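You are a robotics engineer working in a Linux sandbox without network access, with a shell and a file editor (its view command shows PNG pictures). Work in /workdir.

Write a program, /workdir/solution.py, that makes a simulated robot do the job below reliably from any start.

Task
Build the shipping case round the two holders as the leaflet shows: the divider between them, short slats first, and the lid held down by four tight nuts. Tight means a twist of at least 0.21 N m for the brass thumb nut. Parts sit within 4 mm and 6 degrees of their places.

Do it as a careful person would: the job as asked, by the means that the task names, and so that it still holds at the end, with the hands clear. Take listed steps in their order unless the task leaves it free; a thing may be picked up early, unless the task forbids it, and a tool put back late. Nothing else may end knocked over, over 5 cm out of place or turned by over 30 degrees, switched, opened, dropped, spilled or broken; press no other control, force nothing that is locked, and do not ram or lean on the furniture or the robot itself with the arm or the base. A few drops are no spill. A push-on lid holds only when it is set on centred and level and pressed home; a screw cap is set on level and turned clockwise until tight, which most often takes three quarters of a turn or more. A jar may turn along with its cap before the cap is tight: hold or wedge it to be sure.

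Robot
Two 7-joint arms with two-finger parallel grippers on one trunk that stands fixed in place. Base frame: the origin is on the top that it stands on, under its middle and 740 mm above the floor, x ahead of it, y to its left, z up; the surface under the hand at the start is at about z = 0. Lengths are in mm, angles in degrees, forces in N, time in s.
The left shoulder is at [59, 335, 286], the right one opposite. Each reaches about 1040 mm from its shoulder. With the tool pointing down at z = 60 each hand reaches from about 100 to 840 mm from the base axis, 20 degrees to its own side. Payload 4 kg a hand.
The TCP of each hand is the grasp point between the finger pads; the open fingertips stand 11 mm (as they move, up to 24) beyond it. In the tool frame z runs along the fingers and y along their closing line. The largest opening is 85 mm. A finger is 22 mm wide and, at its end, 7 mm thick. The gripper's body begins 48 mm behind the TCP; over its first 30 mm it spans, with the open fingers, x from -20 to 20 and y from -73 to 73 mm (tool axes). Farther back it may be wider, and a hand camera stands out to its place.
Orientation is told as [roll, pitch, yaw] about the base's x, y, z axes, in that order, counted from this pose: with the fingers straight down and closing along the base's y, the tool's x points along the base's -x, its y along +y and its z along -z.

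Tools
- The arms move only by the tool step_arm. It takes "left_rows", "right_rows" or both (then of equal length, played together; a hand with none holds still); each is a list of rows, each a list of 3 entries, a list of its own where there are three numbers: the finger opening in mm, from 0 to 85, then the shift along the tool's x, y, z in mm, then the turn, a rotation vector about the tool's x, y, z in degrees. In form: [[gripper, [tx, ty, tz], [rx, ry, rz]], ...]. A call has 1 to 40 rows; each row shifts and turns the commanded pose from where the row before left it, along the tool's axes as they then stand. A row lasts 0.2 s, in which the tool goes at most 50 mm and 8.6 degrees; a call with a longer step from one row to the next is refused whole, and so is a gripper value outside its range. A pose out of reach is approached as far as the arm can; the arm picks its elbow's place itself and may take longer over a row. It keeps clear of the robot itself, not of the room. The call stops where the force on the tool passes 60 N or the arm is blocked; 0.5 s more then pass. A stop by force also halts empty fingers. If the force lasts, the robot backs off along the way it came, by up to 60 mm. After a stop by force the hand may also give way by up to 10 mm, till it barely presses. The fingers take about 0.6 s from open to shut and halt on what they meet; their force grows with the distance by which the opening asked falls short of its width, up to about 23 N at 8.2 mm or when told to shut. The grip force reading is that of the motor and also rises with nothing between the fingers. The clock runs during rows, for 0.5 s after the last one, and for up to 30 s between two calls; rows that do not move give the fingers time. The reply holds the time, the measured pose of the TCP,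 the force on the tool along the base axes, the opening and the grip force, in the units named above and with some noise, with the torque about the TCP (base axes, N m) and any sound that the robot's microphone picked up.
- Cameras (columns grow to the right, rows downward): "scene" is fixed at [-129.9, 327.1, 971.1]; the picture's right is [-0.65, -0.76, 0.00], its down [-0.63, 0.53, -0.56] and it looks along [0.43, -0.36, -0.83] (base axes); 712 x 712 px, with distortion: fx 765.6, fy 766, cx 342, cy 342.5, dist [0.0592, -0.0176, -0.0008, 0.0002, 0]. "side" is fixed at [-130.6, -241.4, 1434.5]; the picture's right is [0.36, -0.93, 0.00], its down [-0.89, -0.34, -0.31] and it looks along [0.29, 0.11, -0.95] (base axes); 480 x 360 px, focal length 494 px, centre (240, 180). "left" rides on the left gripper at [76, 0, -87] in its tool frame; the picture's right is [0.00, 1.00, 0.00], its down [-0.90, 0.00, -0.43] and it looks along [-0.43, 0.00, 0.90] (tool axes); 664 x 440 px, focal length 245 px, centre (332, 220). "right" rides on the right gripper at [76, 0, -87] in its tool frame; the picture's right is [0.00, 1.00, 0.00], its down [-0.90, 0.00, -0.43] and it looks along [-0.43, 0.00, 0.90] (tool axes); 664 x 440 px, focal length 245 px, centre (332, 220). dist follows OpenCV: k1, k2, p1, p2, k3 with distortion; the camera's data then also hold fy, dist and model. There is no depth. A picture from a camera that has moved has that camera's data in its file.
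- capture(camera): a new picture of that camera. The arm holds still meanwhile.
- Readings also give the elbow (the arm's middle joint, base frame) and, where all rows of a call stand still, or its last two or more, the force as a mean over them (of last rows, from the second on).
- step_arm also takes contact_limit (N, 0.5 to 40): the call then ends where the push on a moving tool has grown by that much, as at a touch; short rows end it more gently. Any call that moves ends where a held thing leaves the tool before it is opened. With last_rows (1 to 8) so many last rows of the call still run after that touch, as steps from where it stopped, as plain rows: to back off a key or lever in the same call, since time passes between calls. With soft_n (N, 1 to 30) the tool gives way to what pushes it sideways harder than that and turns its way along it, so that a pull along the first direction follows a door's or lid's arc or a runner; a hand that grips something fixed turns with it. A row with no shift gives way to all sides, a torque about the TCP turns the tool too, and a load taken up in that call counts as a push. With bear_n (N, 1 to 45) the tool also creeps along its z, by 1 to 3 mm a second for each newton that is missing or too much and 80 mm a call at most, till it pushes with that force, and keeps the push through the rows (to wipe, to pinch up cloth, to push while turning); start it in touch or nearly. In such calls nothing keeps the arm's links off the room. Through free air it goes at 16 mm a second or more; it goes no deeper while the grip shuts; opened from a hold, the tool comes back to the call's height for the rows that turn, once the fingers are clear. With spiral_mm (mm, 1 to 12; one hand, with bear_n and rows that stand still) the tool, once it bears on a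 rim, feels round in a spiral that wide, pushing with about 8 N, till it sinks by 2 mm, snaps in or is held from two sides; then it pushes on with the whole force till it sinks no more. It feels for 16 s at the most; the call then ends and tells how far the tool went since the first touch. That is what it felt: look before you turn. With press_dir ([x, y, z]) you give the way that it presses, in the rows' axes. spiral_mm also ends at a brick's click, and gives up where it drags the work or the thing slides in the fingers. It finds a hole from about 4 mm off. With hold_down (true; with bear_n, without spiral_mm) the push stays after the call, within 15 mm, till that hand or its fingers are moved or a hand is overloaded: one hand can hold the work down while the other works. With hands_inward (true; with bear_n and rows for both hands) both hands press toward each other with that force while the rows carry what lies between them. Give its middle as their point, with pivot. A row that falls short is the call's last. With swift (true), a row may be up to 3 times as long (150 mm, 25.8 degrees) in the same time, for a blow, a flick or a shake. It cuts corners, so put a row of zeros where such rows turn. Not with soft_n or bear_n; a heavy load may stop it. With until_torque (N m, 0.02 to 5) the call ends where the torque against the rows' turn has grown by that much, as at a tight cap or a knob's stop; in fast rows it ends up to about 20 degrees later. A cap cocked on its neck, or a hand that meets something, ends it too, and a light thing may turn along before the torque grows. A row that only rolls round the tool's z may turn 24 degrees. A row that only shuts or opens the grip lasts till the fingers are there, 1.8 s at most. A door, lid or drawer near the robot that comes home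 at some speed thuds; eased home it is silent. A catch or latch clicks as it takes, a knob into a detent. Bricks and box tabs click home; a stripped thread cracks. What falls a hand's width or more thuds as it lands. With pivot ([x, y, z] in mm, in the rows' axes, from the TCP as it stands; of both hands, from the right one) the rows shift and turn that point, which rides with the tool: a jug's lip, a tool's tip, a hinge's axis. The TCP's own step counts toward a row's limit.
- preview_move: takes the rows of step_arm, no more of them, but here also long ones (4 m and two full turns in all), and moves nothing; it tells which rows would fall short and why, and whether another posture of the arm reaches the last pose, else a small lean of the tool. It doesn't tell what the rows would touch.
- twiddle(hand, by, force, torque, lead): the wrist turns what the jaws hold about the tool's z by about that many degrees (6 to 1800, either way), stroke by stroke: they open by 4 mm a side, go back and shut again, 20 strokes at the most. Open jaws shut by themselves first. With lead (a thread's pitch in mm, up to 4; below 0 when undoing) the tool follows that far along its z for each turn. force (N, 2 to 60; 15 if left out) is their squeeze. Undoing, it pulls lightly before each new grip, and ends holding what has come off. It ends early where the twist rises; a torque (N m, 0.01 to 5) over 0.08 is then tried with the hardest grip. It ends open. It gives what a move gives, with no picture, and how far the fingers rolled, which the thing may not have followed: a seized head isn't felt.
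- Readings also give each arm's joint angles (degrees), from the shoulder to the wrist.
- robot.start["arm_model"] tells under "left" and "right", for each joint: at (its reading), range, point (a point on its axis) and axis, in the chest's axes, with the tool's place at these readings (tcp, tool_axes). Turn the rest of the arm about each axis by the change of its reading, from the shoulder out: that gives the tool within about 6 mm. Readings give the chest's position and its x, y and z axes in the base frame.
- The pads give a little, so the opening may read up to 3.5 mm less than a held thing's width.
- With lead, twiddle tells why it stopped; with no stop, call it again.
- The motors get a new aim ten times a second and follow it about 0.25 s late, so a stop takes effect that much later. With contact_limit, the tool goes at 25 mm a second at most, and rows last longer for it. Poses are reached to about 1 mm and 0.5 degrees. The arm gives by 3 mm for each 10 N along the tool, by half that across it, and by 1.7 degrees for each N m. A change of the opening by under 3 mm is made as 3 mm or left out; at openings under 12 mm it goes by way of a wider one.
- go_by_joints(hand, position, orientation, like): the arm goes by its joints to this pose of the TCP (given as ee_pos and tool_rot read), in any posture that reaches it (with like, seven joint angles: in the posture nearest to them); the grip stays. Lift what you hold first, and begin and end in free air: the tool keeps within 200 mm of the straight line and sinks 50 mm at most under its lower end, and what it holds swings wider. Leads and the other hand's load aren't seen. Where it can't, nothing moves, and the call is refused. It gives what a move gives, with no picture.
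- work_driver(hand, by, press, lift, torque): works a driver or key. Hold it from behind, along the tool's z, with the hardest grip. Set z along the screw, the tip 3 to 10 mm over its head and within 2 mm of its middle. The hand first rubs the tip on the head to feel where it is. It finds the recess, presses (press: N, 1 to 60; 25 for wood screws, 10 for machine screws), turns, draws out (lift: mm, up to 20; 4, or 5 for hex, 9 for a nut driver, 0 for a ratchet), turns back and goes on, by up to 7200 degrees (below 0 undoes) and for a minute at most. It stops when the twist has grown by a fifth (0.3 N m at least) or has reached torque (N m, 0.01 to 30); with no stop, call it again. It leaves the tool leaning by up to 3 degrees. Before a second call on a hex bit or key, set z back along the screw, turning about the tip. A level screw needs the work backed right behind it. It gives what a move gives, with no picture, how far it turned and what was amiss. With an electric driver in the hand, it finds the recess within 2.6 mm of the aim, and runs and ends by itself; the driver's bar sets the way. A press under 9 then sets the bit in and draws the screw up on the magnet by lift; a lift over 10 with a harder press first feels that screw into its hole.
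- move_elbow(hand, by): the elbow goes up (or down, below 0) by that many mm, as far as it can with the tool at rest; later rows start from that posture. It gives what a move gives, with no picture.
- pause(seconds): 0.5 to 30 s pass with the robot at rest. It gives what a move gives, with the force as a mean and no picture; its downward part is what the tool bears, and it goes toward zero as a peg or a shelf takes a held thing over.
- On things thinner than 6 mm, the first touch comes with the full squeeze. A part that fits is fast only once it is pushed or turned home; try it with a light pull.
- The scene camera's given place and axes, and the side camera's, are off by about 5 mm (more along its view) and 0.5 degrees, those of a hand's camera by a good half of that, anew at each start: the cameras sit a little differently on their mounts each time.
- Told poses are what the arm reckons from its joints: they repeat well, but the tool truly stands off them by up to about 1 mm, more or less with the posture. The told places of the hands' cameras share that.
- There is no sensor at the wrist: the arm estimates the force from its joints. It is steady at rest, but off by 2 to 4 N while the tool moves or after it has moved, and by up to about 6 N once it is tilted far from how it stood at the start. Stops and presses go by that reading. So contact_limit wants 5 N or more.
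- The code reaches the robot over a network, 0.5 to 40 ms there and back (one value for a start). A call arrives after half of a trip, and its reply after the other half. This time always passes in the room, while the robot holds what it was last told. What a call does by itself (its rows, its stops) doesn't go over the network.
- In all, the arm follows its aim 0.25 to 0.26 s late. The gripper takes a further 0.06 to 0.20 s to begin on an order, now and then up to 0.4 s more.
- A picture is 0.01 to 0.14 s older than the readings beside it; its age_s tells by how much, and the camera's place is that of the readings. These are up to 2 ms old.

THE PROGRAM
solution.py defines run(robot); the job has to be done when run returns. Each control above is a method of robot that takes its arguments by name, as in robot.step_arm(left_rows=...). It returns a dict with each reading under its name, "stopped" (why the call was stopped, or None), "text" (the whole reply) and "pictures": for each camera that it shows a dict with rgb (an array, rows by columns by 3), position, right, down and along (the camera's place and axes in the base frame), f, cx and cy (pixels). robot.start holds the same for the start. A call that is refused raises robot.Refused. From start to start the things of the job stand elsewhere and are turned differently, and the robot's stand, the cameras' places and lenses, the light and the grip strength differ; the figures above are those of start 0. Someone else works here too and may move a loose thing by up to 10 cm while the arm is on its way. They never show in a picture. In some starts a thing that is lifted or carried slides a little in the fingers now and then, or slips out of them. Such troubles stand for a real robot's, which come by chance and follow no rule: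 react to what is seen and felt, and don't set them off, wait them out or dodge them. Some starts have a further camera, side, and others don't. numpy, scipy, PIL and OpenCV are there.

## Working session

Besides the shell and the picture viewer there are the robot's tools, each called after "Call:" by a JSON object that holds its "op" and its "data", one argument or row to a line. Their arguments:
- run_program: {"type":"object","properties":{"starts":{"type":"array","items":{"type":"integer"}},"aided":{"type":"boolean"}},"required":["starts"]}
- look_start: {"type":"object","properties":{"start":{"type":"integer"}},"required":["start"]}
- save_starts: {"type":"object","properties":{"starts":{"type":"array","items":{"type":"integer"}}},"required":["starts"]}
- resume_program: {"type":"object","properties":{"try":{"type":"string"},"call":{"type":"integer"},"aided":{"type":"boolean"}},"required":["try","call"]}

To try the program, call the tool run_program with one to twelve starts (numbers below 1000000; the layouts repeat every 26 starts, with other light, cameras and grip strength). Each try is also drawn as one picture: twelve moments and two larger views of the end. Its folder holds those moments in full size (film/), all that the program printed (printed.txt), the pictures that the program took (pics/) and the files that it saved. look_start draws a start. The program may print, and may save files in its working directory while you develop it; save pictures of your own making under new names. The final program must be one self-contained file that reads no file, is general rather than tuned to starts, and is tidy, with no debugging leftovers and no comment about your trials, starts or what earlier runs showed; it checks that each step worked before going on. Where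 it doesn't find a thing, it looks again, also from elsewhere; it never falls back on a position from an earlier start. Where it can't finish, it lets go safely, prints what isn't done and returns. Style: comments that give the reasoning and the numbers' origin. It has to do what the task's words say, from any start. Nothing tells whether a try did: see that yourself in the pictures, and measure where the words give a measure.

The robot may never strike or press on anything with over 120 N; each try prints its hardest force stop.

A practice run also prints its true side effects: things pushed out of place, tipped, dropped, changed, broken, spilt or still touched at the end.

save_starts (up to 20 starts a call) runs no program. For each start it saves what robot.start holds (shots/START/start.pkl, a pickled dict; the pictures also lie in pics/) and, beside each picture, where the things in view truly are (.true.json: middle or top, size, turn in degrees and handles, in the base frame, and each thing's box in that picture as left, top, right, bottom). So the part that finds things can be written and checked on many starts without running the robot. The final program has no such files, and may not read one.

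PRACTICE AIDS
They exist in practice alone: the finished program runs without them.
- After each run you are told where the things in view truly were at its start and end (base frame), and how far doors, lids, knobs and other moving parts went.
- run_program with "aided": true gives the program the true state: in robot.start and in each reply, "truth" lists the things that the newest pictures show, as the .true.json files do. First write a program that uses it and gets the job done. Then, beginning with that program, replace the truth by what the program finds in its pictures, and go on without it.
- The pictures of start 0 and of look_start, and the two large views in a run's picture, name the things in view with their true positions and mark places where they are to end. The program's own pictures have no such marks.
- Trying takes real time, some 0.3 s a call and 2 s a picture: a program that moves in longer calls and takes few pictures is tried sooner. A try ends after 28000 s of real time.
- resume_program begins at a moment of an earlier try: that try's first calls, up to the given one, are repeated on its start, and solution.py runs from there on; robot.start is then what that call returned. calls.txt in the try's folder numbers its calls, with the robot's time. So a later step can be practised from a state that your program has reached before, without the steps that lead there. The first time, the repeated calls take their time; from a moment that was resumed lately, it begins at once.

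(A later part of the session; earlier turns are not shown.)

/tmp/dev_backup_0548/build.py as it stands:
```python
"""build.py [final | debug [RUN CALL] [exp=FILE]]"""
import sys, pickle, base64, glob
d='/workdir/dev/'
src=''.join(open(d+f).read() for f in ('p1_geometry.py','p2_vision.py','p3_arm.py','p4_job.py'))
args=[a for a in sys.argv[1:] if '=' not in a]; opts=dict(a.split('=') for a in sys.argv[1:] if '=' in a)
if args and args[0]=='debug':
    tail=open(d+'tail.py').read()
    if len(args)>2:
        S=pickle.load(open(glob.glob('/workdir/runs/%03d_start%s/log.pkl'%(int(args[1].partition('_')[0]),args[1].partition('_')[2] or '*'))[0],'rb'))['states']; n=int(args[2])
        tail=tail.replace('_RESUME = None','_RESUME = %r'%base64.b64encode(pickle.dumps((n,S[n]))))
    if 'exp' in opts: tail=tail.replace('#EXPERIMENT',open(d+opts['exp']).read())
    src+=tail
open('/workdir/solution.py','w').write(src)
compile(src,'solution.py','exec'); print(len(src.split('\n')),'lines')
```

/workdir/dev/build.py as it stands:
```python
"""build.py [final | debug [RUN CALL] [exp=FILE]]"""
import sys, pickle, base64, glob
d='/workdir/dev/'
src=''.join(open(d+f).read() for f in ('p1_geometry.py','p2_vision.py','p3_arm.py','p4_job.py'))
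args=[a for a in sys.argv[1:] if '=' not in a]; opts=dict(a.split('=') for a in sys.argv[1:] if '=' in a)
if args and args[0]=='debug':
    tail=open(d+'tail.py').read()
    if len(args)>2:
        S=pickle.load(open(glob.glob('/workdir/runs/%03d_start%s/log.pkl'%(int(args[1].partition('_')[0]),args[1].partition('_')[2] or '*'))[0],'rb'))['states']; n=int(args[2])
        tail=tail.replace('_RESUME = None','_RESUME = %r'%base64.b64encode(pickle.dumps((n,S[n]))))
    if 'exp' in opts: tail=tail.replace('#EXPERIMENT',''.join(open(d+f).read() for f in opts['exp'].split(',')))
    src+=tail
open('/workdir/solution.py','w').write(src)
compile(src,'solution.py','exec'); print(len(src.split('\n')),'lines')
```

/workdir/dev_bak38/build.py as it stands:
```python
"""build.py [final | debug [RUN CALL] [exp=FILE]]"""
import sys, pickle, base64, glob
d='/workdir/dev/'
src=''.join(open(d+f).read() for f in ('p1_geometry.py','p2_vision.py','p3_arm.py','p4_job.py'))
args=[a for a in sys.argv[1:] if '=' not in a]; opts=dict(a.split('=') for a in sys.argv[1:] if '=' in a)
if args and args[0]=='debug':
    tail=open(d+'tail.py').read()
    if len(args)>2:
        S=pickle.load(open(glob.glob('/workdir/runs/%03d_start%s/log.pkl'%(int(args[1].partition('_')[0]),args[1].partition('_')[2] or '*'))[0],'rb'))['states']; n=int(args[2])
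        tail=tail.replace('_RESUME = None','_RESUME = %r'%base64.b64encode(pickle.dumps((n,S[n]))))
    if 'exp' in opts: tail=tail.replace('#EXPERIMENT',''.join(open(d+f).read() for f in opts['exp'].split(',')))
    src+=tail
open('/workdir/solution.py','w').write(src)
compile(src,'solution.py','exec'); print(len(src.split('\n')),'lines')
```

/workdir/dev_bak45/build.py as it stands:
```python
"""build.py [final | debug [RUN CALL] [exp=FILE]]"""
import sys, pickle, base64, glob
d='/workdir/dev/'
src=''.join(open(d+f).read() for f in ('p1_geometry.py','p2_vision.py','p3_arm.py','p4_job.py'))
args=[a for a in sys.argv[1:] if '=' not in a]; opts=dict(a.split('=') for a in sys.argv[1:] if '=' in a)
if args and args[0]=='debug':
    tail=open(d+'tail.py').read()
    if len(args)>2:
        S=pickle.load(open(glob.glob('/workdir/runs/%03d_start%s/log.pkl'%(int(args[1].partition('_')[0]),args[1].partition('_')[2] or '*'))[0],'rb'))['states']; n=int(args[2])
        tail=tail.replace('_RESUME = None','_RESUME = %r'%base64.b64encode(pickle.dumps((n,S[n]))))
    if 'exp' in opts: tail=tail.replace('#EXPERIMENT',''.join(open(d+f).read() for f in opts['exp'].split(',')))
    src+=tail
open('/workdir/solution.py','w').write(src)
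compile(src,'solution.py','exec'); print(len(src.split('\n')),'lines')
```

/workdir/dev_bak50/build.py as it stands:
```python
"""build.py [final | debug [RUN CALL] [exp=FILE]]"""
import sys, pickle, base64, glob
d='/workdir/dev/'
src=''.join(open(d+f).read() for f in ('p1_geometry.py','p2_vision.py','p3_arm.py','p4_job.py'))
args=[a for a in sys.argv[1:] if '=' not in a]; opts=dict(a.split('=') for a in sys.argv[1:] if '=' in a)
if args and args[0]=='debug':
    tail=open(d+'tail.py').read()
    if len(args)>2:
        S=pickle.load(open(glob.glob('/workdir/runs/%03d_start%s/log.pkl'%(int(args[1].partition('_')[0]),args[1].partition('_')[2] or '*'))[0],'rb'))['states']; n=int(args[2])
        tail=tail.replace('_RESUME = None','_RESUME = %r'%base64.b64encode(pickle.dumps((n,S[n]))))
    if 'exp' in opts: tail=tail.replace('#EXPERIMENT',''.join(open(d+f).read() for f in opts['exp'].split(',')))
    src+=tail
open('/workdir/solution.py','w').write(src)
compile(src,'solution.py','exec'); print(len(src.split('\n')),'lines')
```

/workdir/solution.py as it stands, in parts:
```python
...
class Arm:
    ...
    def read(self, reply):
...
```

View /workdir/runs/052_start142/film.png

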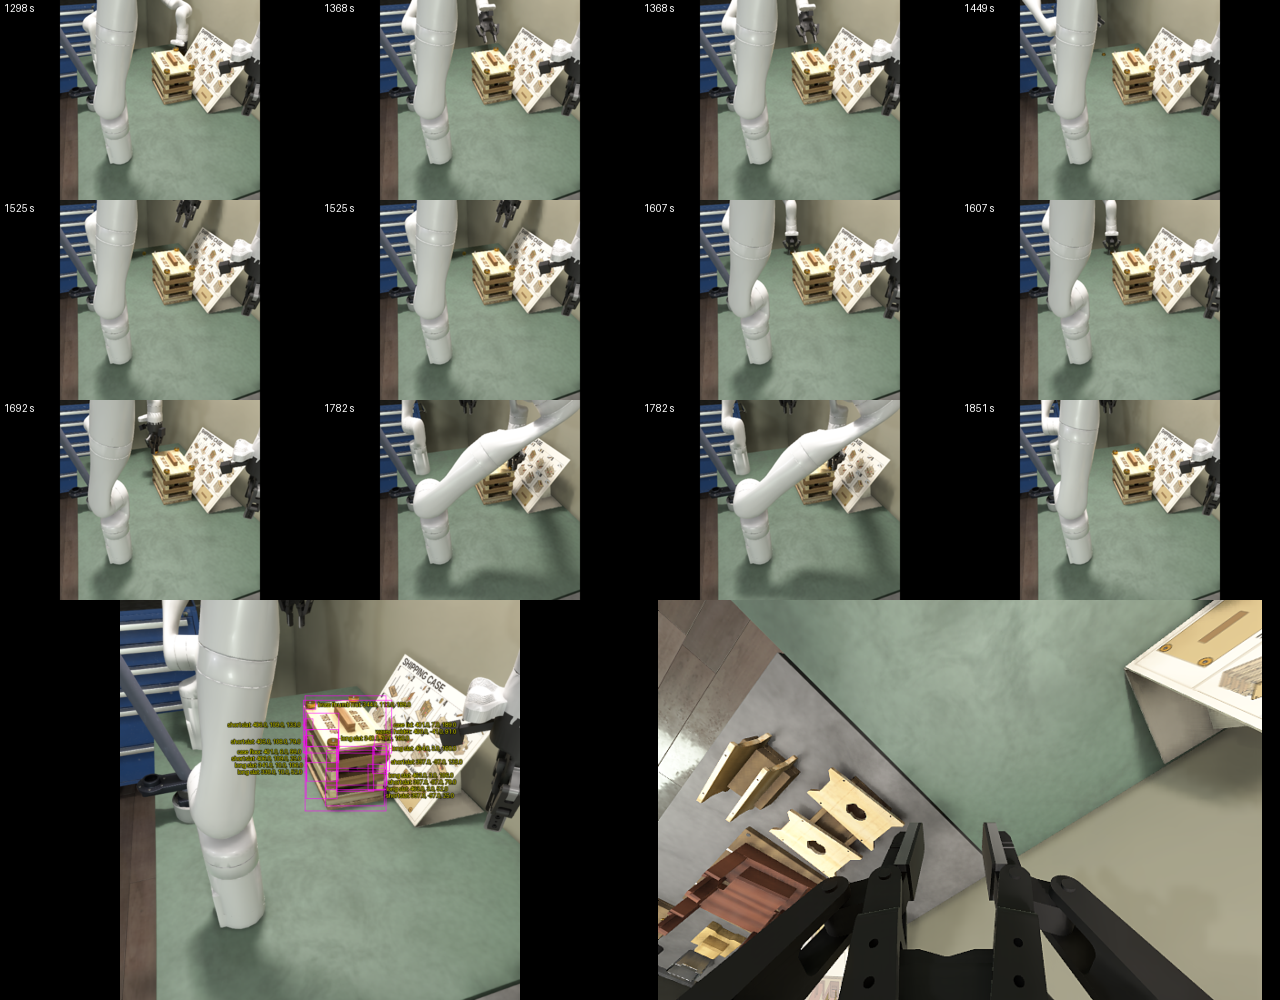

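```bash
cd /workdir && awk '/== call .*tighten/{f=1} f' runs/052_start142/log.txt | grep -v "^   fit" | cut -c1-210 | sed -n 1,75p
```

```text
== call 184 real 266s: tighten, 1 steps left, next tighten
#185 t1635.3 r0.7 step_arm left {'left_rows': 4} [344.2, 110.6, 249.1] [0.1, -0.1, 94.7] F [1.4, 0.3, 2.4] M [-0.36, 0.01, -0.1] w 34.5 g0 q [5, 15, -40, 105, 10, 64, 36]  
#188 t1639.4 r1.5 step_arm left {'left_rows': 8} [343.4, 110.1, 249.2] [0.3, 0.1, -85.4] F [1.4, 0.0, 1.2] M [-0.1, 0.1, 0.01] w 34.5 g0 q [98, 33, 92, 108, -34, 76, -92]  
#191 t1643.0 r1.1 step_arm left {'left_rows': 10, 'contact_limit': 8} [343.9, 111.1, 208.5] [-0.3, 0.4, -85.4] F [1.3, -0.6, 1.8] M [-0.01, 0.14, 0.09] w 34.5 g0 q [95, 35, 87, 112, -37, 71, -89]  
#192 t1643.9 r2.2 step_arm left {'left_rows': 1} [343.8, 111.1, 208.5] [-0.5, -0.1, -85.5] F [0.7, -0.8, 1.0] M [-0.04, 0.12, -0.09] w 25.6 g35 q [94, 35, 87, 112, -37, 71, -88]  
#193 t1651.3 r27.5 step_arm left {'left_rows': 14, 'until_torque': 0.25200000000000006} [344.5, 111.5, 207.6] [0.1, 0.1, -55.4] F [-1.0, 3.0, 5.2] M [-0.18, -0.02, 0.13] w 25.6 g35 q [-12, 60, -104, 109, 57, 92
#194 t1652.3 r1.4 step_arm left {'left_rows': 1} [344.2, 110.5, 206.3] [0.1, 0.1, -55.6] F [0.9, 0.5, 2.5] M [-0.03, 0.13, -0.08] w 34.8 g0 q [-12, 60, -104, 109, 58, 92, 134]  
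#195 t1657.0 r2.5 step_arm left {'left_rows': 14} [344.0, 110.7, 207.6] [0.2, 0.1, -84.8] F [0.8, 0.4, 1.3] M [-0.13, 0.03, 0.02] w 34.8 g0 q [94, 50, 103, 112, -49, 85, -74]  
#196 t1657.7 r0.4 step_arm left {'left_rows': 1, 'contact_limit': 8} [343.8, 110.7, 208.0] [-0.6, -0.2, -85.5] F [1.0, 0.5, 0.9] M [-0.23, 0.03, -0.08] w 34.8 g0 q [93, 50, 102, 112, -49, 85, -73]  
#197 t1658.6 r2.0 step_arm left {'left_rows': 1} [344.0, 110.8, 208.1] [-0.5, -0.2, -85.5] F [1.5, 0.7, 1.0] M [-0.15, -0.08, -0.09] w 27.6 g35 q [93, 50, 102, 112, -49, 85, -73]  
#198 t1664.7 r21.6 step_arm left {'left_rows': 14, 'until_torque': 0.25200000000000006} [344.1, 111.7, 206.8] [-0.2, 0.3, -55.5] F [0.8, 2.2, 2.9] M [0.09, 0.09, -0.25] w 27.2 g35 q [-13, 56, -100, 109, 55, 88,
#199 t1665.6 r1.3 step_arm left {'left_rows': 1} [343.6, 110.3, 206.8] [-0.2, 0.2, -55.6] F [1.8, 0.0, 3.0] M [-0.14, 0.18, -0.12] w 35.2 g0 q [-13, 56, -100, 109, 55, 88, 137]  
#200 t1670.3 r2.6 step_arm left {'left_rows': 14} [343.8, 110.5, 206.6] [-0.1, 0.0, -85.2] F [1.0, 0.8, 2.1] M [-0.43, -0.09, -0.09] w 35.2 g0 q [93, 53, 105, 112, -51, 88, -71]  
#201 t1671.0 r0.4 step_arm left {'left_rows': 1, 'contact_limit': 8} [343.0, 111.1, 209.2] [-0.3, 0.0, -85.5] F [1.2, 0.1, 1.3] M [-0.24, 0.1, -0.2] w 35.2 g0 q [93, 53, 105, 112, -50, 88, -71]  
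#202 t1671.9 r2.1 step_arm left {'left_rows': 1} [343.2, 111.1, 209.3] [-0.3, 0.0, -85.5] F [2.5, -0.1, 2.0] M [-0.25, 0.11, -0.17] w 27.6 g35 q [93, 53, 105, 112, -50, 88, -71]  
#203 t1680.3 r28.9 step_arm left {'left_rows': 14, 'until_torque': 0.25200000000000006} [343.5, 111.3, 207.8] [0.0, 0.0, -55.2] F [1.6, 0.7, 1.3] M [-0.12, 0.17, -0.03] w 27.6 g34 q [-13, 56, -100, 109, 54, 87,
#204 t1681.2 r1.2 step_arm left {'left_rows': 1} [343.5, 111.3, 207.8] [0.0, 0.0, -55.2] F [1.6, 0.1, 1.3] M [-0.1, 0.13, 0.0] w 35.2 g0 q [-13, 56, -100, 109, 54, 87, 137]  
#205 t1686.0 r2.3 step_arm left {'left_rows': 14} [343.9, 110.9, 207.6] [0.0, 0.0, -85.5] F [0.0, -0.7, 0.8] M [0.0, -0.13, -0.04] w 35.2 g0 q [94, 47, 100, 112, -47, 82, -76]  
#206 t1686.7 r0.4 step_arm left {'left_rows': 1, 'contact_limit': 8} [342.8, 111.5, 208.8] [-0.2, -0.1, -85.2] F [0.0, -0.1, -0.1] M [-0.13, -0.06, 0.01] w 35.2 g0 q [94, 47, 100, 112, -47, 82, -76]  
#207 t1687.6 r2.1 step_arm left {'left_rows': 1} [342.8, 111.6, 208.8] [-0.2, -0.1, -85.2] F [0.2, -0.2, 0.0] M [-0.06, -0.03, 0.0] w 25.6 g35 q [94, 47, 100, 112, -47, 82, -76]  
#208 t1692.4 r17.9 step_arm left {'left_rows': 14, 'until_torque': 0.25200000000000006} [343.6, 112.2, 207.5] [-0.2, 0.2, -55.4] F [-0.2, 2.9, 2.9] M [-0.05, -0.09, -0.09] w 25.6 g35 q [-14, 54, -99, 109, 54, 8
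#209 t1693.3 r1.5 step_arm left {'left_rows': 1} [343.3, 111.0, 207.5] [-0.1, 0.2, -55.4] F [1.7, -0.8, 3.2] M [-0.12, -0.05, 0.01] w 34.8 g0 q [-14, 54, -98, 109, 54, 86, 139]  
#210 t1698.1 r2.4 step_arm left {'left_rows': 14} [343.5, 111.0, 207.5] [0.0, -0.1, -85.1] F [0.9, 1.3, 3.1] M [-0.33, -0.06, -0.03] w 34.8 g0 q [95, 46, 99, 113, -46, 80, -77]  
#211 t1698.8 r0.4 step_arm left {'left_rows': 1, 'contact_limit': 8} [343.8, 111.4, 208.3] [-0.2, -0.1, -85.4] F [1.1, 0.9, 3.1] M [-0.31, 0.18, -0.15] w 34.8 g0 q [95, 46, 99, 112, -46, 81, -77]  
#212 t1699.7 r1.9 step_arm left {'left_rows': 1} [343.5, 111.4, 208.4] [-0.3, -0.1, -85.4] F [1.0, 0.5, 3.5] M [-0.32, 0.24, -0.12] w 27.6 g35 q [95, 46, 99, 112, -46, 81, -77]  
#213 t1705.8 r23.9 step_arm left {'left_rows': 14, 'until_torque': 0.25200000000000006} [343.9, 111.9, 207.3] [0.0, 0.0, -55.2] F [1.1, 3.5, 2.3] M [-0.21, -0.25, -0.22] w 27.2 g35 q [-12, 59, -103, 109, 56, 90
#214 t1707.2 r1.9 step_arm left {'left_rows': 1} [343.3, 110.5, 206.9] [-0.2, 0.2, -55.3] F [0.5, 1.3, 2.2] M [-0.41, -0.09, -0.14] w 35.2 g0 q [-12, 59, -102, 109, 56, 90, 135]  
#215 t1711.9 r2.4 step_arm left {'left_rows': 14} [343.5, 110.7, 207.0] [-0.2, 0.0, -85.4] F [-0.4, -0.1, 0.2] M [-0.24, 0.01, -0.01] w 35.2 g0 q [93, 54, 106, 112, -51, 90, -70]  
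#216 t1712.6 r0.4 step_arm left {'left_rows': 1, 'contact_limit': 8} [343.6, 110.7, 209.2] [-0.2, 0.0, -85.4] F [0.1, 0.2, 0.7] M [-0.04, -0.05, 0.03] w 35.2 g0 q [93, 54, 106, 112, -51, 90, -70]  
#217 t1713.5 r2.6 step_arm left {'left_rows': 1} [343.5, 110.7, 209.2] [-0.2, 0.0, -85.4] F [-0.4, 0.1, 0.9] M [0.04, 0.03, -0.04] w 27.6 g35 q [93, 54, 106, 112, -51, 90, -70]  
#218 t1718.2 r21.4 step_arm left {'left_rows': 14, 'until_torque': 0.25200000000000006} [344.4, 111.5, 207.7] [-0.1, -0.2, -55.5] F [0.1, 4.9, 1.1] M [-0.49, 0.22, -0.13] w 27.6 g35 q [-13, 58, -102, 109, 56, 9
#219 t1719.7 r4.0 step_arm left {'left_rows': 1} [344.5, 111.4, 207.8] [0.0, -0.4, -55.3] F [1.5, 1.0, 1.2] M [-0.23, 0.19, -0.03] w 35.6 g0 q [-13, 58, -102, 110, 56, 89, 135]  
#220 t1724.4 r2.3 step_arm left {'left_rows': 14} [343.4, 110.6, 208.0] [0.2, 0.2, -85.1] F [1.4, 0.8, 1.1] M [-0.5, 0.18, -0.16] w 35.6 g0 q [95, 47, 100, 112, -46, 81, -77]  
#221 t1725.2 r0.4 step_arm left {'left_rows': 1, 'contact_limit': 8} [343.4, 110.7, 208.8] [-0.3, -0.1, -85.7] F [1.0, 1.4, 1.5] M [-0.27, 0.09, -0.03] w 35.6 g0 q [94, 46, 99, 112, -46, 81, -77]  
#222 t1726.1 r2.5 step_arm left {'left_rows': 1} [343.5, 110.7, 208.7] [-0.2, -0.1, -85.6] F [1.9, 1.5, 1.5] M [-0.34, 0.23, -0.06] w 26.0 g35 q [95, 46, 99, 112, -46, 81, -77]  
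#223 t1726.8 r3.2 step_arm left {'left_rows': 1} [343.4, 110.7, 208.7] [-0.2, -0.1, -92.4] F [2.0, 0.9, 0.8] M [-0.22, 0.15, -0.17] w 26.0 g35 q [95, 45, 98, 112, -45, 80, -71]  
#224 t1727.5 r3.1 step_arm left {'left_rows': 1} [343.3, 110.7, 208.7] [-0.2, -0.1, -99.7] F [0.9, 0.9, 2.4] M [-0.29, -0.03, -0.21] w 26.0 g35 q [95, 43, 96, 112, -44, 78, -66]  
#225 t1728.2 r3.2 step_arm left {'left_rows': 1} [343.1, 110.7, 208.6] [-0.2, -0.1, -106.5] F [0.0, 0.9, 1.6] M [-0.21, -0.17, 0.03] w 26.0 g35 q [95, 41, 94, 112, -43, 76, -60]  
#226 t1728.9 r3.3 step_arm left {'left_rows': 1} [343.1, 110.8, 208.6] [-0.2, -0.1, -113.5] F [0.4, 0.2, 2.8] M [-0.23, 0.16, -0.18] w 26.0 g35 q [95, 40, 93, 112, -42, 75, -55]  
#227 t1729.6 r3.4 step_arm left {'left_rows': 1} [342.9, 110.8, 208.6] [-0.2, -0.1, -120.5] F [-0.1, 0.8, 1.1] M [-0.26, -0.07, 0.05] w 26.0 g36 q [95, 39, 91, 112, -40, 74, -49]  
#228 t1730.3 r3.3 step_arm left {'left_rows': 1} [342.9, 110.9, 208.5] [-0.2, -0.1, -127.8] F [-1.4, 2.0, 1.3] M [-0.28, 0.15, 0.07] w 26.0 g35 q [95, 37, 90, 112, -39, 72, -44]  
#229 t1731.0 r3.5 step_arm left {'left_rows': 1} [342.6, 111.0, 208.6] [-0.3, -0.1, -134.6] F [-0.7, 2.9, 2.5] M [-0.39, 0.1, -0.17] w 26.0 g35 q [95, 35, 88, 112, -38, 71, -39]  
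#230 t1733.1 r9.8 step_arm left {'left_rows': 3, 'until_torque': 0.25200000000000006} [342.8, 112.3, 208.4] [-0.3, -0.3, 155.2] F [-1.6, 3.2, 1.9] M [-0.12, -0.15, -0.1] w 26.0 g35 q [66, 15, 36, 112, -10, 57, 
#231 t1734.0 r1.8 step_arm left {'left_rows': 1} [343.4, 111.3, 208.0] [0.2, -0.3, 155.7] F [1.4, 1.3, 0.9] M [-0.22, 0.08, -0.01] w 35.2 g0 q [66, 15, 36, 112, -11, 57, -1]  
#232 t1736.0 r1.0 step_arm left {'left_rows': 5} [343.5, 110.5, 208.1] [-0.2, -0.2, -85.1] F [0.1, 0.5, 1.6] M [-0.27, 0.09, -0.1] w 35.2 g0 q [94, 51, 103, 112, -49, 86, -73]  
#233 t1736.7 r0.4 step_arm left {'left_rows': 1, 'contact_limit': 8} [343.9, 111.3, 209.1] [-0.2, -0.2, -85.6] F [0.3, 0.7, 1.4] M [-0.25, -0.09, -0.07] w 35.2 g0 q [94, 51, 103, 112, -49, 86, -73]  
#234 t1737.6 r2.1 step_arm left {'left_rows': 1} [343.5, 110.9, 209.2] [0.0, 0.2, -85.7] F [-0.9, 0.1, 1.9] M [-0.26, -0.13, -0.07] w 27.6 g35 q [94, 51, 103, 112, -49, 86, -73]  
#235 t1738.3 r2.5 step_arm left {'left_rows': 1} [343.4, 110.9, 209.2] [0.0, 0.2, -92.7] F [-0.1, 0.9, 1.7] M [-0.26, -0.04, -0.19] w 27.6 g34 q [94, 49, 102, 112, -48, 84, -67]  
#236 t1739.0 r2.5 step_arm left {'left_rows': 1} [343.4, 111.0, 209.1] [0.0, 0.2, -99.9] F [0.3, 1.8, 0.1] M [-0.45, 0.03, 0.11] w 27.6 g35 q [95, 48, 100, 112, -47, 82, -62]  
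#237 t1739.7 r2.5 step_arm left {'left_rows': 1} [343.4, 110.8, 209.2] [0.0, 0.2, -106.6] F [1.3, 1.2, 2.0] M [-0.35, 0.04, -0.1] w 27.6 g35 q [95, 46, 99, 112, -46, 81, -56]  
#238 t1740.5 r2.7 step_arm left {'left_rows': 1} [343.3, 110.8, 209.2] [0.0, 0.2, -113.9] F [1.5, 2.4, 1.8] M [-0.42, 0.23, -0.11] w 27.6 g35 q [95, 45, 98, 112, -45, 79, -50]  
#239 t1741.2 r2.6 step_arm left {'left_rows': 1} [343.2, 110.9, 209.2] [0.1, 0.2, -120.6] F [1.5, 0.7, 1.5] M [-0.4, 0.08, -0.03] w 27.6 g35 q [96, 43, 96, 112, -44, 78, -45]  
#240 t1741.9 r2.6 step_arm left {'left_rows': 1} [343.1, 110.9, 209.1] [0.1, 0.2, -127.7] F [1.3, 0.2, 2.8] M [-0.16, -0.04, 0.08] w 27.6 g35 q [96, 41, 95, 112, -43, 76, -39]  
#241 t1742.6 r2.7 step_arm left {'left_rows': 1} [343.1, 111.0, 209.1] [0.0, 0.1, -134.7] F [0.5, 0.7, 2.8] M [-0.18, -0.08, 0.05] w 27.6 g35 q [96, 40, 93, 112, -41, 75, -34]  
#242 t1743.9 r5.9 step_arm left {'left_rows': 3, 'until_torque': 0.25200000000000006} [343.2, 112.2, 208.6] [-0.3, -0.2, 155.3] F [-3.1, 0.4, 2.8] M [-0.17, 0.06, 0.22] w 27.6 g35 q [72, 16, 43, 112, -12, 57, 1
#243 t1745.3 r2.3 step_arm left {'left_rows': 1} [343.5, 111.5, 208.6] [0.2, -0.2, 155.2] F [0.9, 1.3, 1.9] M [-0.37, 0.02, -0.08] w 34.8 g0 q [71, 16, 43, 112, -13, 57, 2]  
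#244 t1747.5 r1.1 step_arm left {'left_rows': 5} [343.4, 111.0, 208.4] [0.0, 0.1, -85.2] F [0.0, -0.6, 1.2] M [-0.22, -0.15, 0.11] w 34.8 g0 q [94, 49, 102, 112, -48, 84, -75]  
#245 t1748.2 r0.4 step_arm left {'left_rows': 1, 'contact_limit': 8} [343.9, 110.8, 209.1] [-0.1, -0.2, -85.2] F [-0.2, 0.3, 1.4] M [-0.14, -0.1, 0.04] w 34.8 g0 q [94, 49, 102, 112, -48, 84, -75]  
#246 t1749.3 r3.3 step_arm left {'left_rows': 1} [343.7, 110.8, 209.2] [-0.1, -0.1, -85.3] F [-1.0, 0.5, 1.2] M [-0.08, -0.17, -0.01] w 27.6 g34 q [94, 49, 102, 112, -48, 84, -75]  
#247 t1750.0 r2.6 step_arm left {'left_rows': 1} [343.6, 110.9, 209.1] [-0.2, -0.1, -92.3] F [0.2, 1.4, 1.3] M [-0.35, -0.09, -0.11] w 26.8 g34 q [94, 47, 100, 112, -47, 82, -69]  
#248 t1750.7 r2.9 step_arm left {'left_rows': 1} [343.5, 110.8, 209.1] [-0.2, -0.2, -98.8] F [-0.4, 1.1, 2.3] M [-0.46, 0.02, 0.08] w 26.0 g35 q [95, 46, 98, 112, -46, 81, -64]  
#249 t1751.5 r3.0 step_arm left {'left_rows': 1} [343.4, 111.0, 209.1] [-0.2, -0.2, -105.8] F [-0.4, 0.9, 1.4] M [-0.42, 0.01, 0.34] w 26.0 g35 q [95, 44, 97, 112, -45, 79, -58]  
#250 t1752.2 r3.1 step_arm left {'left_rows': 1} [343.4, 111.1, 208.9] [-0.2, -0.2, -112.8] F [-0.4, 0.6, 1.8] M [-0.18, 0.03, 0.14] w 26.0 g35 q [95, 42, 95, 112, -43, 77, -53]  
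#251 t1752.9 r3.1 step_arm left {'left_rows': 1} [343.4, 111.1, 208.8] [-0.2, -0.2, -119.6] F [0.6, 0.5, 2.0] M [-0.18, 0.2, 0.31] w 26.0 g35 q [95, 41, 94, 112, -43, 76, -47]  
#252 t1753.6 r3.2 step_arm left {'left_rows': 1} [343.4, 111.3, 208.8] [-0.2, -0.1, -126.3] F [-0.1, -0.2, 2.7] M [-0.04, 0.02, 0.47] w 26.0 g35 q [95, 40, 93, 112, -41, 75, -42]  
#253 t1754.3 r3.2 step_arm left {'left_rows': 1} [343.4, 111.3, 208.8] [-0.3, -0.2, -133.2] F [-2.3, 0.1, 1.8] M [0.08, 0.01, 0.53] w 26.4 g34 q [95, 38, 91, 112, -40, 74, -37]  
#254 t1755.0 r2.9 step_arm left {'left_rows': 1} [343.6, 111.9, 208.7] [-0.1, 0.0, -140.8] F [-2.3, 1.3, 2.0] M [-0.26, -0.14, 0.41] w 27.2 g34 q [95, 36, 89, 112, -38, 72, -32]  
#255 t1756.4 r2.1 step_arm left {'left_rows': 1} [343.6, 111.8, 208.7] [-0.1, 0.0, -141.3] F [-0.3, 0.5, 0.9] M [-0.3, -0.15, -0.11] w 35.2 g0 q [95, 36, 89, 112, -38, 72, -31]  
#256 t1757.1 r0.3 step_arm left {'left_rows': 1} [343.1, 111.6, 249.5] [0.0, 0.0, -141.3] F [0.5, 0.2, -0.4] M [-0.18, 0.11, -0.08] w 35.2 g0 q [98, 34, 94, 108, -35, 77, -34]  
#259 t1761.2 r1.3 step_arm left {'left_rows': 8} [344.4, 111.5, 249.6] [-0.1, 0.0, 38.5] F [0.9, -0.3, 1.7] M [-0.21, 0.05, -0.11] w 35.2 g0 q [6, 14, -38, 105, 10, 64, 94]  
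== call 261 real 554s: tighten, 3 steps left, next tighten
#262 t1766.0 r1.7 step_arm left {'left_rows': 16} [419.8, 499.8, 299.6] [0.0, 0.0, 39.9] F [0.0, 0.4, 2.1] M [-0.32, -0.07, 0.1] w 35.2 g0 q [-48, 15, -29, 92, 8, 74, 158]  
#263 t1769.4 r1.5 step_arm right {'right_rows': 14} [458.9, -100.0, 248.5] [-0.1, 0.1, -132.4] F [0.4, -0.5, -0.1] M [0.05, 0.03, 0.1] w 34.8 g0 q [46, 24, 24, 88, -10, 70, 27]  
#266 t1773.3 r1.3 step_arm right {'right_rows': 8} [459.0, -100.7, 248.6] [0.3, -0.2, 47.6] F [-0.6, -1.6, -0.6] M [0.27, -0.11, 0.17] w 34.8 g0 q [-11, 54, -90, 86, 54, 92, 152]  
#269 t1776.9 r1.1 step_arm right {'right_rows': 10, 'contact_limit': 8} [458.7, -99.8, 208.3] [0.0, 0.2, 47.4] F [-0.2, -0.7, -0.1] M [0.15, -0.08, 0.17] w 34.8 g0 q [-11, 56, -87, 90, 56, 88, 150]  
```

```bash
cd /workdir && python3 dev/build.py && awk 'length>120' solution.py | wc -l; python3 -m pyflakes solution.py 2>&1 | head; python3 - <<'EOF'
import ast,re,collections
src=open('/workdir/solution.py').read(); t=ast.parse(src)
names=collections.Counter(re.findall(r'[A-Za-z_]\w*',src))
for n in ast.walk(t):
    if isinstance(n,(ast.FunctionDef,ast.ClassDef)) and names[n.name]<2: print('unused',n.name)
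    if isinstance(n,ast.Name) and isinstance(n.ctx,ast.Store) and names[n.id]<2: print('unused var',n.id)
    if isinstance(n,ast.Attribute) and isinstance(n.ctx,ast.Store) and names[n.attr]<2: print('unused attr',n.attr)
EOF
```

```text
1903 lines
0
python3.13: No module named pyflakes
```

```bash
cd /workdir && mkdir -p dev_bak53 && cp dev/p*.py dev_bak53/ && cp solution.py dev_bak53/solution_run53.py && tail -5 solution.py
```

```text
        print(f"Not done: {', '.join(left)}." if left else "The case is built and its four nuts are tight.")


def run(robot):
    Job(robot).run()
```

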